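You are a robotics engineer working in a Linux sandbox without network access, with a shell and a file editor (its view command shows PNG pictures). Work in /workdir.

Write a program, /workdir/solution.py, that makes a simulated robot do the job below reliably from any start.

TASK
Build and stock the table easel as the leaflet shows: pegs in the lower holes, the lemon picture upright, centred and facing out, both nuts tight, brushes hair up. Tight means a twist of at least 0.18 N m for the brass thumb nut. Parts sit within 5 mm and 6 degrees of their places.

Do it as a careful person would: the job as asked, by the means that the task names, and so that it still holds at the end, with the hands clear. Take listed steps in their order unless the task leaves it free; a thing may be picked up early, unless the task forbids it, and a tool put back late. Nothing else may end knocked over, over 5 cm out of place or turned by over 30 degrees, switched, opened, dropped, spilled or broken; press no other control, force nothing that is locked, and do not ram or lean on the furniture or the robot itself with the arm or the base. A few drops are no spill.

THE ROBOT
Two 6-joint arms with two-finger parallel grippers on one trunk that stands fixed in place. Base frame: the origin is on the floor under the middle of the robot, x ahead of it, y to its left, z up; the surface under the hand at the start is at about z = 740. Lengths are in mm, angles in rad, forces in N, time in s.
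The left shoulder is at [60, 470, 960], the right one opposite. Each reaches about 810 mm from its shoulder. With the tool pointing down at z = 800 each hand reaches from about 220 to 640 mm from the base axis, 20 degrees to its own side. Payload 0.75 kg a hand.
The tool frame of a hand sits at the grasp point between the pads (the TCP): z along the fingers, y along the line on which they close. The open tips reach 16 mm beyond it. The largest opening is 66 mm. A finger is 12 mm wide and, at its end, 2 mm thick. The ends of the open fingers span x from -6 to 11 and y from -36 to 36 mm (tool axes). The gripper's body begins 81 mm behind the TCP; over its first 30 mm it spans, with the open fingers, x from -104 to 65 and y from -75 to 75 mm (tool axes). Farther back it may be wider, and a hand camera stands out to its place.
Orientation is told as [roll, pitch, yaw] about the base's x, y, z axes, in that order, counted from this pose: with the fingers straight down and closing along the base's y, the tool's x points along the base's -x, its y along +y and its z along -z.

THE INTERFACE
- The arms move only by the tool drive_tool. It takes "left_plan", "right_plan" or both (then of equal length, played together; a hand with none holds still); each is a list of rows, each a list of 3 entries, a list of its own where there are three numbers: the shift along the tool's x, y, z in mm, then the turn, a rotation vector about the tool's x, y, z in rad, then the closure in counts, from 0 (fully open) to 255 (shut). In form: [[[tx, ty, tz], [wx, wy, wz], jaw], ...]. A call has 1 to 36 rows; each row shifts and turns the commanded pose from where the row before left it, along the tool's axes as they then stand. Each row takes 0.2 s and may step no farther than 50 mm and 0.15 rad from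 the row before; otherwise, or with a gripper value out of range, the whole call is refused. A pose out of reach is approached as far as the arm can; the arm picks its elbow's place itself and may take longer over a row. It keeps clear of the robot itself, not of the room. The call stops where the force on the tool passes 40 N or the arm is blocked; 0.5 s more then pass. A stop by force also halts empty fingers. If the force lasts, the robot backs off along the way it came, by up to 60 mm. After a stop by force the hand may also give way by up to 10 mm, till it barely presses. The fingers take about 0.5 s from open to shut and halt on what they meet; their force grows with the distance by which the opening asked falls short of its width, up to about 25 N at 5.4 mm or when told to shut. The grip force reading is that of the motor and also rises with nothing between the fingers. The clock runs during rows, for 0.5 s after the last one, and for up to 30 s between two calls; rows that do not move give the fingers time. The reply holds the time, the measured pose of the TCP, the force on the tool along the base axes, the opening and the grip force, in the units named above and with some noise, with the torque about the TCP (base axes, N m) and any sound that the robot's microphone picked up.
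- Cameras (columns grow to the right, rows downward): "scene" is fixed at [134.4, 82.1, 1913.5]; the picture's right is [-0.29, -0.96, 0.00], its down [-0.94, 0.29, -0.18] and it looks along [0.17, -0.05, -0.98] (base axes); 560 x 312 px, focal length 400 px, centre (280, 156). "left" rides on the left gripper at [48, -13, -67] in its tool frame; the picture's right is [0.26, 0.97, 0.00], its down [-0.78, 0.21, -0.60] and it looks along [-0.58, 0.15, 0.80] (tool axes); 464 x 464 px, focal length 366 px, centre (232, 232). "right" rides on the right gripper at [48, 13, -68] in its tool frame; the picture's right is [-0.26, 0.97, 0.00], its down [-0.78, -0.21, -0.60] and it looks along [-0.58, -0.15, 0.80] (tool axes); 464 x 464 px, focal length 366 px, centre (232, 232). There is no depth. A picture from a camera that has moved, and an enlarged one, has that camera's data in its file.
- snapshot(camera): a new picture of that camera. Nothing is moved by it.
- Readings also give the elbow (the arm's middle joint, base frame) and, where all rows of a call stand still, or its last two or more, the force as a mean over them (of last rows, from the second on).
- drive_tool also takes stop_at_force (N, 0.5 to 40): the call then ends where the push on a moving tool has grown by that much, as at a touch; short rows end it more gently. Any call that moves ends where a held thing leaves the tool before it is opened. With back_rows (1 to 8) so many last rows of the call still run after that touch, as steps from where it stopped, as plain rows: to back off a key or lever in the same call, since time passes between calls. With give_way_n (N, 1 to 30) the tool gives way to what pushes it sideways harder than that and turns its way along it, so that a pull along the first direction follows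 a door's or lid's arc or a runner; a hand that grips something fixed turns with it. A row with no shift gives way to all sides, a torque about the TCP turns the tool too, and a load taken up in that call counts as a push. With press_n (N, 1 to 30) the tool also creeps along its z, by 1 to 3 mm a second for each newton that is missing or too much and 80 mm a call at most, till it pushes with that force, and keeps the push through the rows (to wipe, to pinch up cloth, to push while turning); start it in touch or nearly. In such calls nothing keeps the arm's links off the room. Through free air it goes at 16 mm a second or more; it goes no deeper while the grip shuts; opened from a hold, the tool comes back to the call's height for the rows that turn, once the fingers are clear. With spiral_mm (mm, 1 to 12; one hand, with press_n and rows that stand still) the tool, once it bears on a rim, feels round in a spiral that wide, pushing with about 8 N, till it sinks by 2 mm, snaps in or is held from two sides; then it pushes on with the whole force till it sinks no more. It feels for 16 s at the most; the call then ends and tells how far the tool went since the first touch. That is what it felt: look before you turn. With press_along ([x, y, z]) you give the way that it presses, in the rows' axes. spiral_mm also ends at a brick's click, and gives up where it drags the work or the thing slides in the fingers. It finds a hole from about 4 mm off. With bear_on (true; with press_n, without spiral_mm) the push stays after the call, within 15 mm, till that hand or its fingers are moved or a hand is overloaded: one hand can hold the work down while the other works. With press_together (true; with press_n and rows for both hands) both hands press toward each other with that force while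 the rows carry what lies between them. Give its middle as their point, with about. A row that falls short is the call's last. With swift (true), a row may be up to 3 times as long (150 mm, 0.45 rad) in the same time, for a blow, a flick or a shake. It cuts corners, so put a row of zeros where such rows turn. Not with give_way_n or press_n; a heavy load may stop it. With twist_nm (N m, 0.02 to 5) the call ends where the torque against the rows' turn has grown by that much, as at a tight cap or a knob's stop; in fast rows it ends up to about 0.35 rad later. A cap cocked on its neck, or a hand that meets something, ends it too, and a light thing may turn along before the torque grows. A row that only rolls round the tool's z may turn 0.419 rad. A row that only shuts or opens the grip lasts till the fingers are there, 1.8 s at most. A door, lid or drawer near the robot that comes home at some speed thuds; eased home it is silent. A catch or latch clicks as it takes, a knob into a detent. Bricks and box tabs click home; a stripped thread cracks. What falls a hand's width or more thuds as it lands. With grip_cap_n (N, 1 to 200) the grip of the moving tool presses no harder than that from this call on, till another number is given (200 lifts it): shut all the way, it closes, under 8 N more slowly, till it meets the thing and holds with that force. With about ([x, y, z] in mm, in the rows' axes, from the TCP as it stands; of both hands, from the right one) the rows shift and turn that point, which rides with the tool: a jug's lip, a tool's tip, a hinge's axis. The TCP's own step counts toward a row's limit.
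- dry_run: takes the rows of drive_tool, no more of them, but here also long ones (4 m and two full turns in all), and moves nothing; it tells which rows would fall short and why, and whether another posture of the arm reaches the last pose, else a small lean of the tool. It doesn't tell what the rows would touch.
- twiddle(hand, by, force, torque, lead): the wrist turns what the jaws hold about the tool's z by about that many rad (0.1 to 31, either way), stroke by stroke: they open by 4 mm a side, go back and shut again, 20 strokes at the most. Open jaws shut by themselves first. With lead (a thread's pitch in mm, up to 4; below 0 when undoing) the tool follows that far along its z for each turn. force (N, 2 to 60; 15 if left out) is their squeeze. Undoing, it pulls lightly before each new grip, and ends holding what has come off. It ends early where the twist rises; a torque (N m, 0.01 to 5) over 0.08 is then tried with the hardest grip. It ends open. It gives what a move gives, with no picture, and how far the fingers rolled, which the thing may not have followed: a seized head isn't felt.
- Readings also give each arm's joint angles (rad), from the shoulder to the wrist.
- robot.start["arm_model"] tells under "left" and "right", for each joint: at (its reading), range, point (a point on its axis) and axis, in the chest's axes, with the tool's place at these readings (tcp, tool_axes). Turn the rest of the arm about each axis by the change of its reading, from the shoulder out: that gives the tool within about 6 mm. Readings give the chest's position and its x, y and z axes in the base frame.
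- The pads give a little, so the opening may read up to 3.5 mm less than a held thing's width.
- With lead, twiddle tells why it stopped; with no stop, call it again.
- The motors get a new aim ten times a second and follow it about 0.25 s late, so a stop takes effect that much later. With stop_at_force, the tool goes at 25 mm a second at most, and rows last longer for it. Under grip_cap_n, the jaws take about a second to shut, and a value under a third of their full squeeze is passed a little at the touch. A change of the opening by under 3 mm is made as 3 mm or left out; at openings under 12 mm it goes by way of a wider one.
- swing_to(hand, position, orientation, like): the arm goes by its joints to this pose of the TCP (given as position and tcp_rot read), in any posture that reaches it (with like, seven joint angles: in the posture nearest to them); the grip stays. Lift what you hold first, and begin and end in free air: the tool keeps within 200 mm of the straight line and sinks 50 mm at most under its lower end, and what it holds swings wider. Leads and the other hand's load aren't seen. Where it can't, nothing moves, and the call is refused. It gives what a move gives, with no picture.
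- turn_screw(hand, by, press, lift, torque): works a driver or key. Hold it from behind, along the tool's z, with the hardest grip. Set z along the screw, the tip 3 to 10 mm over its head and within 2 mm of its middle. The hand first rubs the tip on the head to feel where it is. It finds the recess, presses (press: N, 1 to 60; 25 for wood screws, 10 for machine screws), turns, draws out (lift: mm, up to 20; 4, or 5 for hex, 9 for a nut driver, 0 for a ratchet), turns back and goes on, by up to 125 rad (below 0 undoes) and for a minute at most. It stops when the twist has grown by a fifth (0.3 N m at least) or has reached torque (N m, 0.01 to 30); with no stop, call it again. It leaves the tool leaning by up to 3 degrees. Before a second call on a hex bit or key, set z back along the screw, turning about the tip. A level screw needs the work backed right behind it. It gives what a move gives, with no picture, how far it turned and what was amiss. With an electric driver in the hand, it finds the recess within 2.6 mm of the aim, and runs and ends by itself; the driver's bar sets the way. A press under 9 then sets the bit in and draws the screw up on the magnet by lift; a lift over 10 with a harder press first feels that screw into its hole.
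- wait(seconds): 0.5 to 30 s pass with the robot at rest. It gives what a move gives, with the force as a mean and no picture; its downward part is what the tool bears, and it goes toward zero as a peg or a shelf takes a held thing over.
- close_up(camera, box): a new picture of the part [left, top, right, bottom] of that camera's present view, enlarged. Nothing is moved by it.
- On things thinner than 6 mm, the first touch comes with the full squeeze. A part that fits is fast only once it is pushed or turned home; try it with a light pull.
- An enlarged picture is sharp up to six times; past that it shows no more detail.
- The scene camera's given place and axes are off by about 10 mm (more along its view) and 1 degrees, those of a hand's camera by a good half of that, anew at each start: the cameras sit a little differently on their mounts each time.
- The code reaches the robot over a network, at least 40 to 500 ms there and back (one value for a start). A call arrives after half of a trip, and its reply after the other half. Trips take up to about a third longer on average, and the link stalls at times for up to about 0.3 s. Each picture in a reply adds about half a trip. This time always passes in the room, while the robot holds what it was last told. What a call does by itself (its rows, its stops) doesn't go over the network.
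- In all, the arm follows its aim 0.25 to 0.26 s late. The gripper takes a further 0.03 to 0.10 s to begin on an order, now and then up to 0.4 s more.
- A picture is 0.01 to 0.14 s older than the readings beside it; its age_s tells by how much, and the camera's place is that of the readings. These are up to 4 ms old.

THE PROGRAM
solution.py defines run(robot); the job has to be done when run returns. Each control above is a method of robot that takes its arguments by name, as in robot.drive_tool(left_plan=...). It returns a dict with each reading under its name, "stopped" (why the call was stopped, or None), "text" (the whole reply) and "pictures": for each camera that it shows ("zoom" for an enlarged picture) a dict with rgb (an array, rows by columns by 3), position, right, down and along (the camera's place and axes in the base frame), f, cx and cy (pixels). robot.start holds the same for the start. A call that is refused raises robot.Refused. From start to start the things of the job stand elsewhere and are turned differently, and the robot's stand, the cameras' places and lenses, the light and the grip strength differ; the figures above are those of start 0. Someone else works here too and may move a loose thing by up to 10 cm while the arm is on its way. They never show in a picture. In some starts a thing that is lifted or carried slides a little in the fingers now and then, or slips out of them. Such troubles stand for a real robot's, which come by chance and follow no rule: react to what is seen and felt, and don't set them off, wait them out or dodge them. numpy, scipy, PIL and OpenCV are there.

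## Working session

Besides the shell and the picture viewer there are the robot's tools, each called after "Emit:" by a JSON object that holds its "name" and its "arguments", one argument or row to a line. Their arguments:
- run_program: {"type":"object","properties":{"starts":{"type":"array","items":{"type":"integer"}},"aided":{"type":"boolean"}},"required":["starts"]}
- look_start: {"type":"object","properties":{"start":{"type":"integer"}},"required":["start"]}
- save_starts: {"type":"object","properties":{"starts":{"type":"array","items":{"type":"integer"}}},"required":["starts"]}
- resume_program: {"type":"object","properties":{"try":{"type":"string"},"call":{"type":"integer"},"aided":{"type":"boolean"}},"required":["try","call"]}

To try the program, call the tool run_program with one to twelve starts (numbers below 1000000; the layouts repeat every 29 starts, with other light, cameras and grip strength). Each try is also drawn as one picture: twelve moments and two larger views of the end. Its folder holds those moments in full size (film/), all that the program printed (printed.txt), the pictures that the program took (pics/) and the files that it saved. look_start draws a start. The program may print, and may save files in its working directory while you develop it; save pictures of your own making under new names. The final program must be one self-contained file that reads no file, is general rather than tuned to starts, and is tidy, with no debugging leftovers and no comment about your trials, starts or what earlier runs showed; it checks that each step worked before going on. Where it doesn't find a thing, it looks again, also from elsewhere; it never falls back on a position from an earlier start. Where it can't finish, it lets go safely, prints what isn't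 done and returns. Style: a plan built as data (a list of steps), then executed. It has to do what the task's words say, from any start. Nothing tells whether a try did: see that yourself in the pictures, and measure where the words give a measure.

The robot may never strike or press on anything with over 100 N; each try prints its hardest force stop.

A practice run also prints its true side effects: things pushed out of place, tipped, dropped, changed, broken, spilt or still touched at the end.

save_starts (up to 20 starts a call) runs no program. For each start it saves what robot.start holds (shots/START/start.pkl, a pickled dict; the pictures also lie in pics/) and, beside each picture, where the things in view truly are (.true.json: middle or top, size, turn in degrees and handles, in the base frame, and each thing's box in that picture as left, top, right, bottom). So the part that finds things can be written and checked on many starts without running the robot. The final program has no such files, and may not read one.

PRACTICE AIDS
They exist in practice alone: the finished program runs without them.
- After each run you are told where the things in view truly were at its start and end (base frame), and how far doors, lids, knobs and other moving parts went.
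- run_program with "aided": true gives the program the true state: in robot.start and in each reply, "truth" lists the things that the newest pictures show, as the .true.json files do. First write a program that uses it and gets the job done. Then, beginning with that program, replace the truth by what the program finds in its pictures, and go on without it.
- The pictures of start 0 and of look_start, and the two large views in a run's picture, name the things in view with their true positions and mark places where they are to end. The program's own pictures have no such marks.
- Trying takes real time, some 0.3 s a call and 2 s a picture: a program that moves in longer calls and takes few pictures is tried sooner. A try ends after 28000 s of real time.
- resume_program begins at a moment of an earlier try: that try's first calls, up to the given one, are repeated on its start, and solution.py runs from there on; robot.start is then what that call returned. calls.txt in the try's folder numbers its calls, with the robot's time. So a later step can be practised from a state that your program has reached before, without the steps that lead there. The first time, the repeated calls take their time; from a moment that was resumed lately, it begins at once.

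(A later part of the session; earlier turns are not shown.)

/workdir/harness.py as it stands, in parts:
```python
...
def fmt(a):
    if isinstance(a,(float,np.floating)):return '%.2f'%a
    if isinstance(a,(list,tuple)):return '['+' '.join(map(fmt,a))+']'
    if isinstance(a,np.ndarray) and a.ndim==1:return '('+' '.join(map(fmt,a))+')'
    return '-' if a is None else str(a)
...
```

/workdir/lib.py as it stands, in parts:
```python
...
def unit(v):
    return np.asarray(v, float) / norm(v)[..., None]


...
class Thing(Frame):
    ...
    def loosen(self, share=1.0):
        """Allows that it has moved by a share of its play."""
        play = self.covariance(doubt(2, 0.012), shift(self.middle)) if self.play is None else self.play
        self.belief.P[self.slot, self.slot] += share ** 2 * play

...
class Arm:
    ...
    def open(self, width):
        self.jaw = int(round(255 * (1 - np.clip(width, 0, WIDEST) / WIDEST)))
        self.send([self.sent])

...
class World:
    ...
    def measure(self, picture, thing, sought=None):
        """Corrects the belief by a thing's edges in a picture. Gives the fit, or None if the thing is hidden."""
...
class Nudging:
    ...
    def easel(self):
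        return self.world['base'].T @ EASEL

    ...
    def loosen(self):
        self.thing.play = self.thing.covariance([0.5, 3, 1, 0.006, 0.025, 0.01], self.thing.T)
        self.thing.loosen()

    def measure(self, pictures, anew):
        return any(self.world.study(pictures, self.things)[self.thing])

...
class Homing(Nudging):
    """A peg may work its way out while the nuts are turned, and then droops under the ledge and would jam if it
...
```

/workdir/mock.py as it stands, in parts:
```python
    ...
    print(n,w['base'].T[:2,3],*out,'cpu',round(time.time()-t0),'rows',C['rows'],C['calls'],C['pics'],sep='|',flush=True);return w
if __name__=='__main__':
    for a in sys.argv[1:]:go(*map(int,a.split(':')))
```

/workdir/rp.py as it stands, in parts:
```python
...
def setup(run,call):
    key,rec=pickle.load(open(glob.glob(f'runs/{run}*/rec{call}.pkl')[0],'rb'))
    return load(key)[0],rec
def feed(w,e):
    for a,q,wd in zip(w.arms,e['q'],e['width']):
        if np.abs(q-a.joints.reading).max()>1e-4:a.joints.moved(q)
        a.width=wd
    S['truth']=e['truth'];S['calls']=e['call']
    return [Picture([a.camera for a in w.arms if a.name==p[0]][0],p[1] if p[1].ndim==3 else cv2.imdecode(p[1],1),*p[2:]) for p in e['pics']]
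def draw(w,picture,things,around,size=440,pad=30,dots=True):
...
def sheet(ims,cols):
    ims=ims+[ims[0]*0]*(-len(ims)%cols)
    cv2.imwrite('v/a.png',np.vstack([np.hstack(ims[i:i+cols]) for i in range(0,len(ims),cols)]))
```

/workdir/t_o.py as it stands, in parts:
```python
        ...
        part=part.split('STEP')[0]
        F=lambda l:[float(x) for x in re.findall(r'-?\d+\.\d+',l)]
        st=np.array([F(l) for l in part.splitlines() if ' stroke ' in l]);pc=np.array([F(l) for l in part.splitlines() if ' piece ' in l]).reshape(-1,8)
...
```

```bash
cd /workdir; for s in 51 55 57 43; do echo "== $s"; awk '/STEP ledge/{f=1} f&&/CHECKPOINT 5/{g=1} g' runs/043_start$s/log.txt | grep -v "views\|jolt\|outs" | awk '{print} /TROUBLE/{exit}' | cut -c1-165 | awk '{a[NR]=$0} /PULL truth/{p=NR} END{for(i=p;i<=NR&&i<p+22;i++)print a[i]}'; done; grep -c "STEP peg . Homing" runs/043_start{51,55,57,43,76,84}/log.txt
```

```text
== 51
c362 p164 PULL truth [[[516.00 321.00 816.00] 102.00]] est (513.05 325.44 815.32)
c365 p164   grip left 0 (0.97 0.00 -0.25) 0.97
c366 p165   nudge sees False [0.77 0.40 1.00 0.55] 0.03 (0.99 0.37 0.08 -0.27 -3.18 -0.15)
c366 p165      true [[[516.00 321.00 816.00] 102.00]] est (514.69 323.90 815.16) ledge [[[522.00 250.00 832.00] -90.00]] base [[[514.00 200.00 767.00] -90.00]]
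c371 p165 PULL grip 12.70 0 (2.91 -0.70 -0.50 0.00 0.00 -0.01)
c371 p165 PULL got 0.25 (0.70 -0.20 1.50)
c372 p165 PULL got 8.94 (1.00 -1.10 -0.90)
c373 p165 PULL got 15.47 (0.60 0.60 -2.90)
c376 p165 CHECKPOINT 6 t=737.2 737.2_0.70_-0.93 rows 1972 wall 1350 cpu 117 mb 288
c376 p165 STEP peg 2 Homing
c381 p167   nudge sees False [0.44 0.81 0.18 0.10] 8.34 (0.87 0.00 9.08 0.00 -11.06 -0.00)
c381 p167      true [] est (505.81 323.25 813.09) ledge [[[520.00 251.00 823.00] -89.00]] base [[[514.00 200.00 767.00] -90.00]]
c386 p170   nudge sees False [0.61 0.75 0.13 0.08] 5.71 (0.87 0.00 6.06 0.00 -8.32 -0.00)
c386 p170      true [] est (509.74 322.73 814.63) ledge [[[520.00 251.00 823.00] -89.00]] base [[[514.00 200.00 767.00] -90.00]]
c390 p172   nudge sees False [0.59 0.69 0.13 0.09] 5.71 (0.87 0.00 6.06 0.00 -8.32 -0.00)
c390 p172      true [] est (508.28 322.81 814.69) ledge [[[520.00 251.00 823.00] -89.00]] base [[[514.00 200.00 767.00] -90.00]]
c394 p174   nudge sees False [0.60 0.70 0.07 0.10] 13.50 (0.43 0.00 15.06 0.00 -16.53 -0.00)
c394 p174      true [] est (499.54 322.94 812.25) ledge [[[520.00 251.00 823.00] -89.00]] base [[[514.00 200.00 767.00] -90.00]]
c394 p174 TROUBLE the peg 2 is not seen on the easel 
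== 55
c465 p188 PULL truth [[[559.00 219.00 816.00] -83.00]] est (558.82 217.37 813.71)
c467 p188   grip left 0.73 (0.97 0.00 -0.25) -0.97
c468 p189   nudge sees True [0.84 0.93 0.94 0.72] 6.56 (0.60 -0.29 6.75 1.52 -6.29 0.11)
c468 p189      true [[[559.00 219.00 816.00] -83.00]] est (558.67 217.78 813.84) ledge [[[572.00 150.00 832.00] -90.00]] base [[[564.00 100.00 767.00] -90.00]]
c472 p189 PULL grip 12.90 0.73 (0.30 1.49 0.27 0.00 0.00 -0.00)
c472 p189 PULL got 0.18 (-0.30 -0.70 -1.20)
c473 p189 PULL got 8.31 (0.30 1.00 -0.40)
c474 p189 PULL got 14.37 (-0.60 1.60 0.10)
c477 p189 CHECKPOINT 9 t=878.2 878.2_0.82_-0.89 rows 2571 wall 1590 cpu 133 mb 281
c477 p189 STEP peg 2 Homing
c482 p191   nudge sees False [0.50 0.72 0.09 0.12] -0.00 (0.45 -0.00 0.01 -0.00 -2.85 0.00)
c482 p191      true [] est (564.51 218.77 813.69) ledge [[[570.00 151.00 823.00] -89.00]] base [[[564.00 100.00 767.00] -90.00]]
c485 p193   nudge sees False [0.36 0.70 0.22 0.06] 2.90 (0.73 -0.00 3.04 0.00 -5.59 0.00)
c485 p193      true [] est (561.47 218.81 813.36) ledge [[[570.00 151.00 823.00] -89.00]] base [[[564.00 100.00 767.00] -90.00]]
c493 p196   nudge sees False [0.56 0.74 0.07 0.16] 5.73 (0.87 -0.00 6.06 0.00 -8.32 0.00)
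c493 p196      true [] est (558.80 218.25 813.22) ledge [[[570.00 151.00 823.00] -89.00]] base [[[564.00 100.00 767.00] -90.00]]
c498 p198   nudge sees False [0.48 0.70 0.20 0.07] 13.49 (0.43 -0.00 15.06 0.00 -16.53 0.00)
c498 p198      true [] est (550.18 218.38 810.87) ledge [[[570.00 151.00 823.00] -89.00]] base [[[564.00 100.00 767.00] -90.00]]
c498 p198 TROUBLE the peg 2 is not seen on the easel 
== 57
c569 p206 PULL truth [[[507.00 121.00 815.00] 87.00]] est (511.67 117.15 814.07)
c572 p206   grip left 0 (0.96 0.00 -0.30) 0.96
c574 p208   nudge sees True [0.56 0.79 0.97 0.65] 8.64 (1.21 -1.18 9.21 -3.62 -8.58 0.04)
c574 p208      true [[[507.00 121.00 815.00] 87.00]] est (510.42 117.77 814.21) ledge [[[522.00 50.00 832.00] -90.00]] base [[[514.00 0.00 767.00] -90.00]]
c576 p208 PULL grip 12.80 0 (-0.45 -0.62 -0.31 -0.00 -0.00 0.01)
c576 p208 PULL got -0.43 (-1.20 1.20 0.70)
c577 p208 PULL got 6.81 (0.60 -1.60 -0.40)
c578 p208 PULL got 15.30 (-0.50 -0.90 0.20)
c581 p208 CHECKPOINT 10 t=1131.3 1131.3_1.09_-0.89 rows 3324 wall 1938 cpu 165 mb 285
c581 p208 STEP peg 2 Homing
c585 p210   nudge sees False [0.47 0.62 0.08 0.09] 8.31 (0.87 0.00 9.08 -0.00 -11.06 0.00)
c585 p210      true [] est (510.49 117.38 812.63) ledge [[[520.00 51.00 824.00] -89.00]] base [[[514.00 0.00 767.00] -90.00]]
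c590 p213   nudge sees False [0.58 0.67 0.09 0.05] 13.43 (0.43 0.00 15.06 0.00 -16.53 0.00)
c590 p213      true [] est (505.84 117.76 811.11) ledge [[[520.00 51.00 824.00] -89.00]] base [[[514.00 0.00 767.00] -90.00]]
c595 p215   nudge sees False [0.58 0.63 0.08 0.18] 8.40 (0.87 0.00 9.08 0.00 -11.06 0.00)
c595 p215      true [] est (511.45 117.56 812.96) ledge [[[520.00 51.00 824.00] -89.00]] base [[[514.00 0.00 767.00] -90.00]]
c601 p217   nudge sees False [0.49 0.53 0.13 0.10] 10.98 (0.72 0.00 12.09 0.00 -13.79 0.00)
c601 p217      true [] est (508.37 117.67 812.28) ledge [[[520.00 51.00 824.00] -89.00]] base [[[514.00 0.00 767.00] -90.00]]
c601 p217 TROUBLE the peg 2 is not seen on the easel 
== 43
c542 p217 PULL truth [[[511.00 130.00 816.00] -69.00]] est (513.29 125.61 815.44)
c544 p217   grip left 0 (0.98 0.00 -0.20) -0.98
c545 p218   nudge sees False [0.60 0.95 0.81 0.47] 6.23 (1.87 0.28 6.47 -1.10 -6.62 0.44)
c545 p218      true [[[511.00 130.00 816.00] -69.00]] est (513.27 125.69 815.43) ledge [[[522.00 200.00 832.00] -90.00]] base [[[514.00 150.00 767.00] -90.00]]
c548 p218 PULL grip 12.50 0 (0.37 1.08 -0.10 -0.00 0.00 0.00)
c548 p218 PULL got -0.17 (0.10 0.80 0.60)
c549 p218 PULL got 7.83 (1.20 -0.20 0.40)
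c550 p218 PULL got 14.70 (1.30 -1.90 -0.70)
c553 p218 CHECKPOINT 9 t=1093.4 1093.4_1.12_-0.90 rows 3259 wall 1892 cpu 167 mb 289
c553 p218 STEP peg 1 Homing
c557 p220   nudge sees False [0.51 0.56 0.16 0.07] 13.31 (0.43 0.00 15.06 0.00 -16.53 0.00)
c557 p220      true [] est (504.08 124.63 811.25) ledge [[[520.00 199.00 824.00] -91.00]] base [[[514.00 150.00 767.00] -90.00]]
c560 p222   nudge sees False [0.38 0.65 0.32 0.10] 5.71 (0.87 0.00 6.06 0.00 -8.32 0.00)
c560 p222      true [] est (513.48 124.77 813.61) ledge [[[520.00 199.00 824.00] -91.00]] base [[[514.00 150.00 767.00] -90.00]]
c566 p225   nudge sees False [0.37 0.62 0.21 0.11] 8.49 (0.87 0.00 9.08 0.00 -11.06 0.00)
c566 p225      true [] est (511.58 124.97 813.15) ledge [[[520.00 199.00 824.00] -91.00]] base [[[514.00 150.00 767.00] -90.00]]
c572 p228   nudge sees False [0.64 0.84 0.18 0.07] 2.92 (0.73 0.00 3.04 0.00 -5.59 0.00)
c572 p228      true [] est (517.14 124.66 814.41) ledge [[[520.00 199.00 824.00] -91.00]] base [[[514.00 150.00 767.00] -90.00]]
c572 p228 TROUBLE the peg 1 is not seen on the easel 
runs/043_start51/log.txt:2
runs/043_start55/log.txt:5
runs/043_start57/log.txt:6
runs/043_start43/log.txt:5
runs/043_start76/log.txt:7
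runs/043_start84/log.txt:8
```

```bash
cd /workdir; for s in 55 57 43; do echo "== $s"; awk '/STEP ledge/{f=1} f&&/CHECKPOINT 5/{g=1} g' runs/043_start$s/log.txt | grep -v "views\|jolt\|outs\|PULL got\|CHECKP\|PULL truth\| truth\|PULL grip" | awk '{print} /TROUBLE/{exit}' | sed 's/ledge \[\[\[.*//; s/\.00//g; s/ p[0-9]* */ /; s/nudge sees//' | awk '/slide/{s=$0;n++;next} {if(s){print n" x "s;s="";n=0} print}' | cut -c1-100 | awk '/True|False/{printf "%s", substr($0,1,42);next}{print}' | head -52; done
```

```text
== 55
c335  True [0.74 0.59 0.89 0.74] 1.59 (1.2c335 true [[[566 220 816] -86]] est (562.24 217.29 813.64) 
c338 grip left 0.73 (0.97 0 -0.25) -0.97
c339  False [0.70 0.87 0.99 0.47] 2.06 (1.c339 true [[[566 220 816] -86]] est (563.51 217.96 813.75) 
c346 STEP peg 2 Homing
c351  True [0.52 0.87 0.80 0.75] 11.82 (1.c351 true [[[552 221 811] -108]] est (551.13 219.78 809.28) 
c354 grip left 0 (0.98 0 -0.20) -0.98
c355  True [0.82 0.96 0.80 0.70] 12.04 (1.c355 true [[[552 221 811] -108]] est (550.18 219.90 808.94) 
c357 gripped 12.90 (-0.16 0.31 -0.80 -0 -0 -0)
5 x c361 slide (-0.96 0.55 -1.15) (0.11 -1.07 0.76) (-1.10 0.30 -0.20) 13.10
c367  True [0.57 0.87 0.84 0.81] 2.48 (1.2c367 true [[[566 220 816] -77]] est (562.12 220.26 814.59) 
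c371  True [0.72 0.89 0.88 0.76] -0.23 (1.c371 true [[[566 80 816] 101]] est (564.22 79.02 814.31) 
c373 grip left 0 (1 0 -0.05) -1
c374  False [1 0.86 0.91 0.36] 0.39 (1.15 c374 true [[[566 80 816] 101]] est (564.24 79.14 814.33) 
c381 STEP peg 1 Homing
c385  True [0.73 0.81 0.81 0.82] 12.04 (1.c385 true [[[552 81 813] 84]] est (550.86 79.42 811.11) 
c387 grip left 0 (1 0 -0.05) -1
c388  True [0.93 0.97 0.90 0.58] 12.82 (1.c388 true [[[552 81 813] 84]] est (550.13 79 811.26) 
c391 gripped 13.10 (1.07 0.85 -0.55 -0 0 0)
7 x c397 slide (-0.06 -0.53 -0.90) (0.38 1.98 2.44) (-0.80 -0.40 0.30) 13.10
c404  True [0.76 0.75 0.87 0.79] 0.02 (1 -c404 true [[[566 80 816] 94]] est (563.38 78.71 814.25) 
c409  True [0.49 0.75 0.81 0.79] -0.04 (1.c409 true [[[566 220 816] -77]] est (563.85 218.18 813.75) 
c412 grip left 0 (0.98 0 -0.20) -0.98
c413  False [0.84 0.90 0.87 0.38] 0.62 (1.c413 true [[[566 220 816] -77]] est (564.28 218.38 813.78) 
c422 STEP peg 2 Homing
c427  True [0.53 0.67 0.94 0.84] 2.15 (1.6c427 true [[[560 220 816] -77]] est (561.71 219.39 813.67) 
c431  True [0.59 0.92 0.79 0.78] 0.25 (0.9c431 true [[[566 80 816] 94]] est (563.81 78.73 814.09) 
c433 grip left 0 (0.97 0 -0.25) 0.97
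c434  False [0.66 0.40 0.87 0.53] 0.86 (0.c434 true [[[566 80 816] 94]] est (564.10 78.53 814.28) 
c443 STEP peg 1 Homing
c447  True [0.56 0.88 0.76 0.76] 4.51 (1.9c447 true [[[559 80 816] 92]] est (558.89 79.51 814.10) 
c449 grip left 0 (0.99 0 -0.15) -0.99
c450  False [0.84 0.88 0.98 0.11] 4.94 (1.c450 true [[[559 80 816] 92]] est (559.19 79.59 814.17) 
c452 gripped 13.10 (-0.33 -0.21 0.11 0 0 0)
3 x c454 slide (-1.40 0.33 -0.27) (0.33 0.60 2.15) (-1.30 1 -1.40) 13.10
c460  True [0.61 0.78 0.79 0.73] 1.33 (1.6c460 true [[[565 80 816] 94]] est (562.81 78.33 814.71) 
c465  True [0.62 0.99 0.73 0.93] 6.01 (0.5c465 true [[[559 219 816] -83]] est (558.82 217.37 813.71) 
c467 grip left 0.73 (0.97 0 -0.25) -0.97
c468  True [0.84 0.93 0.94 0.72] 6.56 (0.6c468 true [[[559 219 816] -83]] est (558.67 217.78 813.84) 
c477 STEP peg 2 Homing
c482  False [0.50 0.72 0.09 0.12] -0 (0.45c482 true [] est (564.51 218.77 813.69) 
c485  False [0.36 0.70 0.22 0.06] 2.90 (0.c485 true [] est (561.47 218.81 813.36) 
c493  False [0.56 0.74 0.07 0.16] 5.73 (0.c493 true [] est (558.80 218.25 813.22) 
c498  False [0.48 0.70 0.20 0.07] 13.49 (0c498 true [] est (550.18 218.38 810.87) 
c498 TROUBLE the peg 2 is not seen on the easel 
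== 57
c366  True [0.71 0.82 0.90 0.68] 0.16 (1.8c366 true [[[516 -20 816] -59]] est (519.40 -24.05 815.05) 
c369 grip right 0 (0.98 0 -0.20) -0.98
c370  False [0.56 0.95 0.96 0.32] 0.74 (1.c370 true [[[516 -20 816] -59]] est (519.42 -23.92 815.06) 
c377 STEP peg 1 Homing
c381  True [0.55 0.72 0.88 0.76] 12.16 (0.c381 true [[[501 -21 810] -142]] est (504.31 -24.67 809.12) 
c383 grip right 0 (0.98 0 -0.20) -0.98
c384  True [0.70 0.93 0.93 0.71] 12.24 (0.c384 true [[[501 -21 810] -142]] est (504.72 -24.27 809.07) 
c387 gripped 13.10 (0.13 -0.23 0.79 -0 -0 -0)
7 x c393 slide (0.02 0.64 -0.05) (0 -3.01 0.15) (-1 0.10 -0.20) 13.10
c400  True [0.60 0.82 0.83 0.98] 0.23 (0.6c400 true [[[516 -20 816] -58]] est (519.44 -23.40 814.31) 
c405  True [0.82 0.95 0.88 0.65] -0.73 (1.c405 true [[[516 120 816] 85]] est (520.68 117.71 814.67) 
c407 grip left 0 (1 0 -0.10) -1
c409  False [0.97 0.91 0.87 0.36] -0.58 (1c409 true [[[516 120 816] 85]] est (520.82 117.37 814.70) 
c419 STEP peg 2 Homing
c423  True [0.69 0.91 0.73 0.65] 8.70 (1.7c423 true [[[504 120 814] 93]] est (509.87 116.19 812.41) 
c425 grip left 0 (0.98 0 -0.20) -0.98
c427  False [0.92 0.91 0.94 0.47] 10.90 (1c427 true [[[504 120 814] 93]] est (508.19 116.92 812.74) 
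c429 gripped 13 (-0.57 0.08 -0.59 0 -0 0)
6 x c434 slide (-0.99 -0.22 -1.43) (0.27 1.21 1.77) (-1.90 -0.70 -2) 13
c441  True [0.62 0.91 0.94 0.77] -0.57 (0.c441 true [[[516 121 816] 86]] est (520.37 117.41 814.15) 
c446  True [0.73 0.78 0.76 0.74] -0.16 (1.c446 true [[[516 -20 816] -55]] est (518.64 -23.27 814.72) 
c448 grip right 0 (0.98 0 -0.20) -0.98
c449  False [0.77 0.95 0.85 0.16] 0.80 (1.c449 true [[[516 -20 816] -55]] est (518.74 -23.12 814.73) 
c456 STEP peg 1 Homing
c461  True [0.66 0.80 0.79 0.67] 7.99 (0.9c461 true [[[509 -20 816] -72]] est (510.74 -23.37 814.68) 
c464 grip right 0 (0.98 0 -0.20) -0.98
c465  False [0.62 0.90 0.73 0.12] 8.37 (0.c465 true [[[509 -20 816] -72]] est (510.82 -23.35 814.74) 
c469 gripped 13.10 (0.52 0.14 -0.12 -0 0 -0)
5 x c473 slide (-0.10 -0.30 -0.98) (0.13 -1.24 0.89) (-1.70 -0.80 0) 13.10
c479  True [0.64 0.71 0.81 0.82] -0.13 (1.c479 true [[[516 -20 816] -56]] est (518.86 -23.21 814.65) 
c484  True [0.80 0.82 0.86 0.72] 0.54 (1.2c484 true [[[516 121 816] 86]] est (519.18 118.23 814.97) 
c486 grip left 0 (0.96 0 -0.30) 0.96
c488  False [0.52 0.85 0.98 0.50] 0.23 (1.c488 true [[[516 121 816] 86]] est (519.85 118.15 814.83) 
c495 STEP peg 2 Homing
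c499  True [0.70 0.61 0.88 0.69] 2.11 (2.3c499 true [[[510 121 816] 85]] est (516.99 119.11 814.56) 
c505  True [0.55 0.83 0.82 0.81] -0.14 (1.c505 true [[[516 -20 816] -67]] est (519.90 -22.88 814.48) 
c507 grip right 0 (0.98 0 -0.20) -0.98
c508  False [0.65 0.83 0.95 0.32] -0.05 (0c508 true [[[516 -20 816] -67]] est (519.84 -22.75 814.52) 
c516 STEP peg 1 Homing
c521  True [0.55 0.80 0.90 0.76] 12.16 (1.c521 true [[[503 -20 813] -122]] est (505.56 -23.19 811.79) 
c524 grip right 0 (0.98 0 -0.20) -0.98
c525  False [0.78 0.83 0.97 0.55] 12.13 (1c525 true [[[503 -20 813] -122]] est (506.20 -22.69 811.64) 
c527 gripped 13.10 (1.59 0.37 -0.32 -0 0 0)
7 x c533 slide (3.12 -0.50 -2.83) (0.12 -4.82 0.97) (0 0.30 -0.40) 13.10
c541  False [0.49 0.84 0.60 0.53] 1.96 (1.c541 true [[[513 -20 816] -55]] est (517.55 -21.87 815.18) 
c545  True [0.79 0.92 0.94 0.75] 3.15 (1.0c545 true [[[513 -20 816] -55]] est (516.26 -22.79 815.10) 
c547 grip right 0 (0.98 0 -0.20) -0.98
c548  False [0.80 0.78 0.96 0.31] 3.13 (1 c548 true [[[513 -20 816] -55]] est (516.56 -22.47 815.16) 
6 x c558 slide (0.57 0.99 -1.83) (0.31 -3.02 2.28) (-1.40 0.40 -1.80) 0
c564  True [0.62 0.77 0.82 0.62] 0.42 (0.7c564 true [[[517 -20 816] -51]] est (518.88 -24.01 815.49) 
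c569  True [0.61 0.87 0.92 0.73] 7.13 (1.6c569 true [[[507 121 815] 87]] est (511.67 117.15 814.07) 
c572 grip left 0 (0.96 0 -0.30) 0.96
== 43
c402  True [0.51 0.80 0.83 0.92] -0.70 (1.c402 true [[[516 130 815] -58]] est (520.21 125.21 814.54) 
c404 grip left 0 (1 0 -0.10) -1
c405  False [0.76 0.91 0.92 0.32] -0.68 (1c405 true [[[516 130 815] -58]] est (520.31 125.17 814.55) 
c412 STEP peg 1 Homing
c416  True [0.63 0.76 0.64 0.60] 12.75 (0.c416 true [[[503 130 813] -121]] est (505.89 125.50 812.03) 
c418 grip left 0 (0.98 0 -0.20) -0.98
c419  True [0.70 0.99 0.84 0.69] 11.68 (0.c419 true [[[503 130 813] -121]] est (506.94 124.55 811.83) 
c421 gripped 13.20 (-0.10 -0.09 0.30 0 -0 0)
5 x c425 slide (-0.03 1.33 -0.51) (-0.07 0.91 -0.52) (-2.80 1.20 0.30) 13.20
c432  False [0.61 0.64 0.64 0.54] 1.66 (1.c432 true [[[516 130 816] -55]] est (517.80 124.18 815.45) 
c435  True [0.75 0.80 0.92 0.89] 0.78 (1.0c435 true [[[516 130 816] -55]] est (519.26 124.83 814.76) 
c440  True [0.62 0.98 0.69 0.92] -0.68 (1.c440 true [[[516 270 816] 81]] est (520.97 265.51 814.99) 
c443 grip left 0 (0.97 0 -0.25) 0.97
c444  False [0.58 0.40 0.85 0.21] -0.68 (1c444 true [[[516 270 816] 81]] est (521.04 265.70 814.99) 
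c451 STEP peg 2 Homing
c455  True [0.36 0.89 0.79 0.84] 12.71 (0.c455 true [[[503 270 813] 100]] est (506.64 264.95 811.68) 
c458 grip left 0 (0.96 0 -0.30) 0.96
c459  True [0.62 0.40 0.89 0.57] 11.29 (1.c459 true [[[503 270 813] 100]] est (507.88 265.31 811.76) 
c464 gripped 12.90 (-0.08 -0.46 0.27 0 -0 0)
4 x c467 slide (-0.71 0 -0.17) (0.10 -0.35 0.67) (-0.50 -0.90 -1.50) 13.20
c474  True [0.72 0.88 0.86 0.68] 1.97 (1.4c474 true [[[516 270 816] 81]] est (518.64 267.89 815.26) 
c479  True [0.61 0.75 0.81 0.74] 0.85 (1.8c479 true [[[516 130 816] -41]] est (519.68 125.58 815.09) 
c481 grip left 0 (1 0 -0.10) -1
c482  False [0.92 0.95 0.88 0.36] 0.79 (1.c482 true [[[516 130 816] -41]] est (519.75 125.57 815.12) 
c491 STEP peg 1 Homing
c495  True [0.66 0.70 0.81 0.65] 1.84 (1.8c495 true [[[511 130 816] -61]] est (517.34 126.70 814.84) 
c500  True [0.63 0.86 0.58 0.72] 0.60 (1.5c500 true [[[516 270 816] 79]] est (519.44 266.77 815.35) 
c503 grip left 0 (0.97 0 -0.25) 0.97
c504  False [0.56 0.40 0.88 0.32] 0.56 (1.c504 true [[[516 270 816] 79]] est (519.58 266.79 815.41) 
c512 STEP peg 2 Homing
c516  True [0.59 0.96 0.67 0.84] 6.40 (1.4c516 true [[[508 270 816] 84]] est (513.45 265.39 814.61) 
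c518 grip left 0 (0.97 0 -0.25) 0.97
c519  False [0.74 0.40 0.96 0.51] 7.41 (1.c519 true [[[508 270 816] 84]] est (512.58 265.97 814.97) 
c521 gripped 12.90 (-0.35 0.54 0.18 -0 -0 0)
3 x c523 slide (-1.31 0.79 0.98) (-0.11 -0.64 -0.74) (-3 -0.80 -0.40) 13.20
c529  False [0.63 0.72 0.52 0.50] 3.08 (1.c529 true [[[517 270 816] 76]] est (515.94 266.58 815.67) 
c532  False [0.54 0.73 0.69 0.53] -0.74 (0c532 true [[[517 270 816] 76]] est (520.70 265.36 814.76) 
c536  True [0.53 0.78 0.82 0.94] -0.32 (-0c536 true [[[517 270 816] 76]] est (520.68 265.19 814.58) 
c542  True [0.77 0.91 0.39 0.68] 5.50 (1.9c542 true [[[511 130 816] -69]] est (513.29 125.61 815.44) 
c544 grip left 0 (0.98 0 -0.20) -0.98
c545  False [0.60 0.95 0.81 0.47] 6.23 (1.c545 true [[[511 130 816] -69]] est (513.27 125.69 815.43) 
c553 STEP peg 1 Homing
c557  False [0.51 0.56 0.16 0.07] 13.31 (0c557 true [] est (504.08 124.63 811.25) 
c560  False [0.38 0.65 0.32 0.10] 5.71 (0.c560 true [] est (513.48 124.77 813.61) 
c566  False [0.37 0.62 0.21 0.11] 8.49 (0.c566 true [] est (511.58 124.97 813.15) 
c572  False [0.64 0.84 0.18 0.07] 2.92 (0.c572 true [] est (517.14 124.66 814.41) 
c572 TROUBLE the peg 1 is not seen on the easel 
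```

```bash
cd /workdir; cat pegtrack.py; cat t_hom.py
```

```text
import sys,re
from rp import *
lib.note=lambda *a:None
run=sys.argv[1];lo,hi=int(sys.argv[2]),int(sys.argv[3])
fs=sorted(int(re.search(r'rec(\d+)',f).group(1)) for f in glob.glob(f'runs/{run}/rec*.pkl'))
ims=[]
for c in fs:
    if not lo<=c<=hi:continue
    w,rec=setup(run,c);best=[]
    for e in rec:
        for p in feed(w,e):
            for n in('peg 1','peg 2'):
                t=w[n];l=outline(p,p.camera.T,t.shape,t.T,[(x.shape,x.T) for x in w.things.values() if x.found and x is not t and x.parent is not None and x.name not in('peg 1','peg 2') or x.name=='base'])
                if l is not None and len(l.pixels)>25:
                    v=abs(unit(t.middle-p.camera.T[:3,3])@t.T[:3,2])
                    if v<0.85:
                        im=draw(w,p,[t],t,200,pad=14);cv2.putText(im,n,(60,16),0,.5,(0,255,255));best.append((len(l.pixels),e['call'],n,im))
    print(c,[(b[0],b[1],b[2][-1]) for b in best][:14])
    keep={}
    for b in sorted(best,key=lambda b:b[0]):keep[(b[1]//25,b[2])]=b
    ims+=[keep[k][3] for k in sorted(keep)]
sheet(ims[:40],8)
import sys,re
from rp import *
ims=[]
for run in sys.argv[1:]:
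    log=open(f'runs/042_start{run}/log.txt').read().splitlines()
    for l in log:
        if 'STEP peg' in l and 'Homing' in l:
            c=int(l.split()[0][1:]);name=' '.join(l.split()[3:5])
            if not glob.glob(f'runs/042_start{run}/rec{c}.pkl'):continue
            w,rec=setup(f'042_start{run}',c);print('=====',run,name,c)
            h=Homing(w,[s for s in PEGS_HOME if s.thing==name][0])
            for e in rec[:6]:
                ps=feed(w,e);h.loosen();t0=time.time()
                seen=h.measure(ps,True)
                print('   ',e['call'],seen,fmt([t.quality for t in h.things]),'%.1f'%h.offset,fmt(gap(h.step.home(w),h.thing.T)*(1,1,1,57,57,57)),'%.1fs'%(time.time()-t0))
                im=draw(w,ps[-1],h.things,h.thing,200,pad=25);cv2.putText(im,'%s %d %.1f'%(run,seen,h.offset),(50,16),0,.5,(0,255,255));ims.append(im)
sheet(ims[:48],8)
```

```bash
cd /workdir; for s in 47 49 80 72 78; do echo "== $s"; awk '/nut 1 Tightening/{f=1} /STEP nut 2/{exit} f' runs/043_start$s/log.txt | grep "stroke \|true\|piece\|CHECK" | sed 's/\.00//g; s/ p[0-9]* */ /' | awk '/piece/{p=p" "$4;next} /stroke/{s=$0" |"p;p="";next} /true/{if(s){print s" => "$3,$4,$5,$6,$NF;s=""};next}{print}' | tail -9 | cut -c1-170; done
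```

```text
== 47
c393 stroke 1.98 28.41 2 (0.35 -0.36 -0.21) (1.63 0.89 -0.67) -0.04 | => [[[514 126 1015] 171]] 907
c398 stroke 1.69 30.41 2 (-0.52 -0.02 -1.01) (1.43 0.87 -1.65) -0.14 | => [[[514 127 1014] 58]] 924
c403 stroke 1.39 32.41 2 (-0.21 0.73 -1.08) (1.45 0.94 -1.65) 0.06 | => [[[514 126 1014] -57]] 941
c408 stroke 1.08 34.41 2 (-0.14 -0.01 -0.78) (1.78 0.52 -1.25) -0.01 | => [[[514 127 1014] -171]] 958
c417 stroke 0.77 36.41 2 (-1.06 -0.18 0.73) (0.56 0.94 -1.73) 0.02 | -0.02 -0.06 0.02 0.05 0.08 => [[[514 127 1013] 73]] 985
c426 stroke 0.42 38.41 2 (1.79 0 0.63) (1.19 0.72 -0.72) 0.06 | 0.06 -0.07 0.01 0.08 0.21 => [[[514 130 1013] -41]] 1012
c434 stroke 0.35 40.41 1.20 (-0.65 -0.84 -1.19) (3.74 6.34 -2.82) 0.25 | 0.34 0.22 0.21 => [[[514 130 1013] -50]] 1036
c441 stroke 0.31 41.61 1.20 (1.10 0.23 0.92) (3.16 9.90 -3.49) 0.25 | 0.08 0.32 0.36 => [[[508 129 1013] -54]] 1056
c447 CHECKPOINT 5 t=1059.9 1059.9_0.96_-0.88 rows 3576 wall 1880 cpu 127 mb 284
== 49
c376 stroke 0.86 32.30 1.70 (-0.81 -1.03 0.07) (1.30 1.72 -1.01) 0.06 | 0.06 0.04 0.08 0.07 => [[[564 129 1014] -29]] 900
c384 stroke 0.64 34 1.70 (-0.89 -0.65 0.13) (1.13 1.37 -0.66) -0 | 0.07 -0.08 -0.05 0.05 => [[[564 129 1013] -128]] 924
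c394 stroke 0.40 35.70 1.70 (-0.17 1.50 1.21) (2.08 0.72 -0.04) 0.03 | 0.01 -0.04 0.04 0.13 => [[[564 130 1013] 135]] 954
c401 stroke 0.22 37.40 1.27 (0.08 0.19 1.12) (3 6.74 -3.17) 0.15 | 0.12 0.21 0.14 => [[[564 130 1013] 101]] 974
c407 stroke 0.12 38.67 0.85 (1.57 0.16 1.13) (1.04 6.09 -2.14) 0.10 | -0.02 0.23 => [[[564 130 1013] 100]] 989
c413 stroke 0.13 39.52 0.85 (-0.79 -0.11 -0.72) (1.20 6.08 -1.41) 0.17 | 0.13 0.21 => [[[564 130 1013] 99]] 1005
c419 stroke 0.12 40.38 0.85 (1.18 -1.27 0.53) (2.05 6.85 -1.40) 0.32 | 0.28 0.35 => [[[564 130 1013] 98]] 1020
c425 stroke 0.19 41.23 0.85 (-0.23 1.76 -0.17) (1.49 6.20 -0.73) 0.22 | 0.21 0.23 => [[[562 129 1013] 97]] 1036
c431 CHECKPOINT 5 t=1039.9 1039.9_0.86_-0.92 rows 3554 wall 1904 cpu 92 mb 287
== 80
c428 stroke 1.78 27.65 2 (-1.05 0.01 -0.07) (1.49 -0.27 0.11) -0 | => [[[564 180 1015] -121]] 941
c433 stroke 1.47 29.65 2 (1.43 -1.42 0.73) (0.63 0.10 -0.32) 0.02 | => [[[564 180 1014] 124]] 958
c438 stroke 1.15 31.65 2 (0.42 -0.19 0.31) (0.57 0.12 -0.03) 0.07 | => [[[564 180 1014] 11]] 975
c448 stroke 0.79 33.65 2 (0.68 -0.16 1.34) (-1.10 0.33 0.08) 0.04 | -0.06 0.06 0.03 0.10 0.09 => [[[564 181 1014] -105]] 1006
c457 stroke 0.50 35.65 2 (-0.74 -0.16 -0.70) (0.24 -0.11 -0.18) 0.04 | -0.06 0.04 0.07 0.08 0.05 => [[[564 180 1013] 139]] 1032
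c467 stroke 0.26 37.65 2 (-0.92 0.97 -0.73) (3.66 2.26 -2.37) 0.11 | 0.06 -0 0.09 0.12 0.26 => [[[564 180 1013] 54]] 1063
c474 stroke 0.12 39.65 1.20 (0.52 1.43 -0.68) (3.75 7.81 -1.83) 0.24 | 0.17 0.37 0.19 => [[[564 180 1013] 51]] 1082
c481 stroke 0.08 40.85 1.20 (0.21 0.78 0.02) (2.20 7.92 -1.52) 0.19 | 0.20 0.31 0.05 => [[[563 180 1013] 49]] 1102
c487 CHECKPOINT 5 t=1106.1 1106.1_0.82_-0.93 rows 3696 wall 1951 cpu 131 mb 289
== 72
c392 stroke 1.87 29.66 1.70 (0.35 -1.56 0.86) (0.97 1.20 -0.38) -0.03 | => [[[564 126 1015] -68]] 1058
c397 stroke 1.58 31.36 1.70 (1.50 -0.24 -0.07) (0.75 0.21 0.84) 0.07 | => [[[564 127 1015] -161]] 1075
c402 stroke 1.34 33.06 1.70 (0.78 -0.55 0.49) (-0.77 0.09 1.69) 0.06 | => [[[564 129 1014] 103]] 1093
c410 stroke 0.99 34.76 1.70 (-0.17 1.63 0.31) (0.87 0.15 0.61) -0 | 0.08 0.04 -0.05 -0.07 => [[[564 127 1014] 7]] 1120
c418 stroke 0.83 36.46 1.70 (1 -0.71 0.80) (1.30 0.23 -0.06) 0.05 | 0.08 0 0.08 0.02 => [[[564 126 1014] -93]] 1146
c426 stroke 0.53 38.16 1.70 (-0.03 -2 0.23) (1.07 0.82 -0.36) 0.08 | 0.13 0.11 0.03 0.07 => [[[564 127 1013] 171]] 1173
c434 stroke 0.29 39.86 1.70 (0.02 1.55 -1.24) (0.38 0.62 1) 0.02 | -0.06 0.03 0.03 0.08 => [[[564 130 1013] 79]] 1200
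c443 stroke 0.16 41.56 1.70 (0.77 0.78 0.97) (2.55 4 -4.21) 0.09 | -0.08 0.17 0.13 0.12 => [[[564 130 1013] 48]] 1230
c450 stroke -0.27 43.26 1.27 (-0.24 -1.05 -1.06) (2.83 6.90 -2.10) 0.14 | 0.15 0.08 0.20 => [[[564 130 1013] 47]] 1253
== 78
c440 stroke 1.56 30.54 1.70 (-0.11 0.67 -0.43) (1.06 -2.15 2.75) 0.07 | => [[[564 135 1014] -128]] 1059
c445 stroke 1.43 32.24 1.70 (1.22 -0.52 0.55) (0.52 -1.11 0.16) -0.01 | => [[[564 134 1014] 138]] 1075
c451 stroke 1.08 33.94 1.70 (0.47 -0.03 -1.28) (0.63 -1.46 1.21) -0.15 | => [[[564 134 1014] 44]] 1094
c459 stroke 0.95 35.64 1.70 (0.84 -1.51 0.61) (1.84 -0.95 0.11) -0.04 | -0.10 0.01 0.02 -0.08 => [[[564 131 1014] -54]] 1118
c468 stroke 0.73 37.34 1.70 (-1.31 -0.74 -0.12) (0.28 -1.10 0.20) 0.04 | -0.03 0.06 0.06 0.08 => [[[564 132 1013] -154]] 1145
c476 stroke 0.30 39.04 1.70 (1.46 -0.73 0.06) (1.22 1.49 -1.34) 0.08 | -0.09 -0.01 0.11 0.32 => [[[564 130 1013] 117]] 1169
c482 stroke 0.26 40.74 0.85 (-0.36 0.39 -0.72) (0.60 5.82 -0.86) 0.08 | -0.03 0.20 => [[[564 130 1013] 116]] 1184
c490 stroke 0.16 41.59 1.27 (0.62 -0.35 1.04) (3.30 7.47 -3.97) 0.09 | -0.03 0.11 0.20 => [[[564 130 1013] 115]] 1208
c497 stroke 0.21 42.87 1.27 (0.55 -1.26 1.21) (3.87 6.25 -2.85) 0.14 | -0.09 0.25 0.26 => [[[564 130 1013] 113]] 1228
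```

```bash
cd /workdir; cat rp.py; cat > t_hom2.py <<'EOF'
import sys,re
from rp import *
def cases():
    for run in (55,57,43,76,84,51):
        log=open(f'runs/043_start{run}/log.txt').read().splitlines()
        for i,l in enumerate(log):
            if 'CHECKPOINT' not in l or int(l.split()[3])<5:continue
            c=int(l.split()[0][1:])
            if not glob.glob(f'runs/043_start{run}/rec{c}.pkl'):continue
            m=[x for x in log[i+1:i+14] if '     true' in x]
            if not m or 'true []' in m[0]:continue
            t=np.array(re.findall(r'-?\d+\.\d+',m[0]),float)
            name='peg 2' if t[1]>t[8] else 'peg 1'
            yield run,c,name,t[11]+2.3-t[0]
if __name__=='__main__':
  ims=[];lib.note=lambda *a:None;out=[]
  for run,c,name,true in cases():
    w,rec=setup(f'043_start{run}',c)
    h=Homing(w,[s for s in PEGS_HOME if s.thing==name][0]);e=rec[0]
    ps=feed(w,e);h.loosen();out.append((run,c,name,true,pickle.dumps((w,ps))))
    seen=h.measure(ps,True)
    f=ps[0].camera.T[:3,2]
    print(run,c,name,'true %.1f'%true,seen,'%.2f %.1f'%(h.thing.quality,h.offset),'view',fmt(unit(h.thing.middle-ps[0].camera.T[:3,3])@h.easel[:3,:3]))
    if 3<true<9 or len(ims)<3:
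        im=draw(w,ps[-1],[h.thing],h.thing,300,pad=25);cv2.putText(im,'%s t%.1f e%.1f'%(run,true,h.offset),(70,16),0,.5,(0,255,255));ims.append(im)
  sheet(ims[:15],5);pickle.dump(out,open('homcases.pkl','wb'))
EOF
time OMP_NUM_THREADS=1 python3 t_hom2.py
```

```text
import os,sys;os.environ['NOOV']='1'
from harness import *
import harness
S['log']=sys.stdout
def setup(run,call):
    key,rec=pickle.load(open(glob.glob(f'runs/{run}*/rec{call}.pkl')[0],'rb'))
    return load(key)[0],rec
def feed(w,e):
    for a,q,wd in zip(w.arms,e['q'],e['width']):
        if np.abs(q-a.joints.reading).max()>1e-4:a.joints.moved(q)
        a.width=wd
    S['truth']=e['truth'];S['calls']=e['call']
    return [Picture([a.camera for a in w.arms if a.name==p[0]][0],p[1] if p[1].ndim==3 else cv2.imdecode(p[1],1),*p[2:]) for p in e['pics']]
def draw(w,picture,things,around,size=440,pad=30,dots=True):
    px=picture.pixels(move(inv(picture.camera.T)@around.T,around.shape.points));c=(px.min(0)+px.max(0))/2;h=min(np.ptp(px,axis=0).max()/2+pad,190)
    k=size/2/h;M=np.array([[k,0,size/2-k*c[0]],[0,k,size/2-k*c[1]]])
    im=cv2.warpAffine((255*(picture.rgb[...,::-1]/255)**.65).astype(np.uint8),M,(size,size),flags=cv2.INTER_CUBIC)
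    for t in things if dots else ():
        line=outline(picture,picture.camera.T,t.shape,t.T,w.backdrop([t]))
        if line is None:continue
        e,cl=find_edges(picture,line,3)
        for p,ee,cc in zip(line.pixels[::2],e[::2],cl[::2]):
            cv2.circle(im,tuple(np.rint((M@np.r_[p,1])*8).astype(int)),9,(0,255,0) if cc>.3 and abs(ee)<2*line.grain else (255,0,0) if cc>.3 else (0,0,255),-1,cv2.LINE_AA,3)
    cv2.putText(im,str(S['calls']),(4,16),0,.5,(0,255,255));return im
def sheet(ims,cols):
    ims=ims+[ims[0]*0]*(-len(ims)%cols)
    cv2.imwrite('v/a.png',np.vstack([np.hstack(ims[i:i+cols]) for i in range(0,len(ims),cols)]))
55 330 peg 2 true 0.3 True 0.76 -0.1 view (0.89 0.46 0.06)
55 346 peg 2 true 14.3 True 0.76 11.6 view (0.73 -0.68 -0.06)
55 368 peg 1 true 0.3 True 0.76 -0.2 view (0.84 -0.54 -0.02)
55 381 peg 1 true 14.3 True 0.82 12.0 view (0.86 0.51 -0.03)
55 405 peg 2 true 0.3 True 0.76 0.7 view (0.80 0.59 -0.08)
55 422 peg 2 true 6.3 True 0.84 2.2 view (0.82 0.56 -0.06)
55 428 peg 1 true 0.3 True 0.78 0.2 view (0.88 0.47 -0.05)
55 443 peg 1 true 7.3 True 0.75 5.3 view (0.79 0.60 -0.11)
55 461 peg 2 true 7.3 True 0.93 6.0 view (0.78 -0.59 -0.24)
57 362 peg 1 true 0.3 True 0.68 0.2 view (0.79 0.61 -0.06)
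57 377 peg 1 true 15.3 True 0.76 12.3 view (0.75 0.65 -0.09)
57 401 peg 2 true 0.3 True 0.65 -0.7 view (0.87 -0.50 -0.02)
57 419 peg 2 true 12.3 True 0.66 8.7 view (0.86 -0.49 -0.12)
57 442 peg 1 true 0.3 True 0.74 -0.2 view (0.84 0.53 -0.10)
57 456 peg 1 true 7.3 True 0.67 7.1 view (0.70 0.71 -0.07)
57 480 peg 2 true 0.3 True 0.72 0.5 view (0.76 -0.65 -0.04)
57 495 peg 2 true 6.3 True 0.73 2.4 view (0.84 0.54 -0.02)
57 500 peg 1 true 0.3 True 0.81 -0.1 view (0.74 0.67 -0.03)
57 516 peg 1 true 13.3 True 0.76 12.2 view (0.75 0.62 -0.22)
57 565 peg 2 true 9.3 True 0.73 7.1 view (0.75 -0.66 -0.05)
43 397 peg 1 true 0.3 True 0.94 -1.0 view (0.80 0.59 -0.14)
43 412 peg 1 true 13.3 True 0.60 12.8 view (0.78 -0.62 -0.08)
43 436 peg 2 true 0.3 True 0.89 0.2 view (0.78 -0.60 -0.16)
43 451 peg 2 true 13.3 True 0.84 12.7 view (0.81 0.57 -0.14)
43 475 peg 1 true 0.3 True 0.70 0.7 view (0.83 0.56 -0.04)
43 491 peg 1 true 5.3 True 0.66 1.6 view (0.85 0.51 -0.09)
43 496 peg 2 true 0.3 True 0.70 0.5 view (0.85 -0.53 -0.04)
43 512 peg 2 true 8.3 True 0.84 6.2 view (0.82 -0.54 -0.21)
43 537 peg 1 true 5.3 True 0.68 5.5 view (0.86 -0.51 -0.05)
76 366 peg 2 true 0.3 True 0.90 -0.5 view (0.82 0.56 -0.14)
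76 383 peg 2 true 14.3 True 0.76 11.5 view (0.81 0.59 -0.02)
76 418 peg 1 true 0.3 True 0.79 -0.9 view (0.87 -0.48 -0.11)
76 433 peg 1 true 11.3 True 0.85 9.5 view (0.78 0.63 -0.02)
76 456 peg 2 true 2.3 True 0.65 1.2 view (0.81 -0.59 -0.01)
76 473 peg 2 true 7.3 True 0.74 5.9 view (0.72 -0.69 -0.10)
76 511 peg 1 true 0.3 True 0.80 -0.9 view (0.79 -0.60 -0.14)
76 524 peg 1 true 6.3 True 0.81 3.0 view (0.82 0.56 -0.09)
76 541 peg 2 true -0.7 True 0.67 0.3 view (0.84 -0.49 -0.22)
76 556 peg 2 true 12.3 True 0.70 11.8 view (0.76 -0.63 -0.19)
76 599 peg 1 true 0.3 True 0.95 -0.3 view (0.80 0.60 -0.11)
76 618 peg 1 true 14.3 True 0.72 11.8 view (0.77 -0.63 -0.10)
76 643 peg 2 true -0.7 True 0.78 0.4 view (0.83 -0.56 -0.04)
76 659 peg 2 true 4.3 True 0.70 4.3 view (0.76 -0.63 -0.15)
84 354 peg 2 true -0.7 True 0.60 1.6 view (0.85 -0.53 0.04)
84 371 peg 2 true 13.3 True 0.78 10.6 view (0.78 -0.63 0.02)
84 396 peg 1 true 0.3 True 0.89 0.4 view (0.77 0.63 -0.08)
84 411 peg 1 true 14.3 True 0.87 11.6 view (0.76 -0.65 -0.02)
84 437 peg 2 true -0.7 True 0.68 1.2 view (0.79 -0.61 0.03)
84 451 peg 2 true 7.3 True 0.75 7.0 view (0.78 -0.63 -0.01)
84 486 peg 1 true 0.3 True 0.76 0.6 view (0.82 -0.57 -0.04)
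84 500 peg 1 true 6.3 True 0.71 4.0 view (0.86 0.51 -0.03)
84 520 peg 2 true -0.7 True 0.78 1.5 view (0.85 -0.53 -0.00)
84 537 peg 2 true 14.3 True 0.72 12.2 view (0.83 -0.55 -0.03)
84 559 peg 1 true 0.3 True 0.83 1.3 view (0.82 -0.57 -0.07)
84 575 peg 1 true 14.3 True 0.64 11.9 view (0.80 -0.59 -0.09)
84 597 peg 2 true -0.7 True 0.85 0.6 view (0.78 0.62 -0.03)
84 615 peg 2 true 5.3 True 0.87 5.6 view (0.33 -0.91 -0.24)
84 635 peg 1 true 0.3 True 0.78 3.3 view (0.85 0.53 0.01)
84 649 peg 1 true 5.3 True 0.65 2.3 view (0.87 -0.49 -0.03)
51 321 peg 1 true 0.3 True 0.77 0.1 view (0.75 -0.66 0.00)
51 336 peg 1 true 13.3 True 0.96 12.0 view (0.75 -0.65 -0.10)
51 358 peg 2 true 0.3 True 0.73 1.5 view (0.78 -0.63 -0.01)
real	1m0.409s
user	0m59.531s
sys	0m0.567s
```

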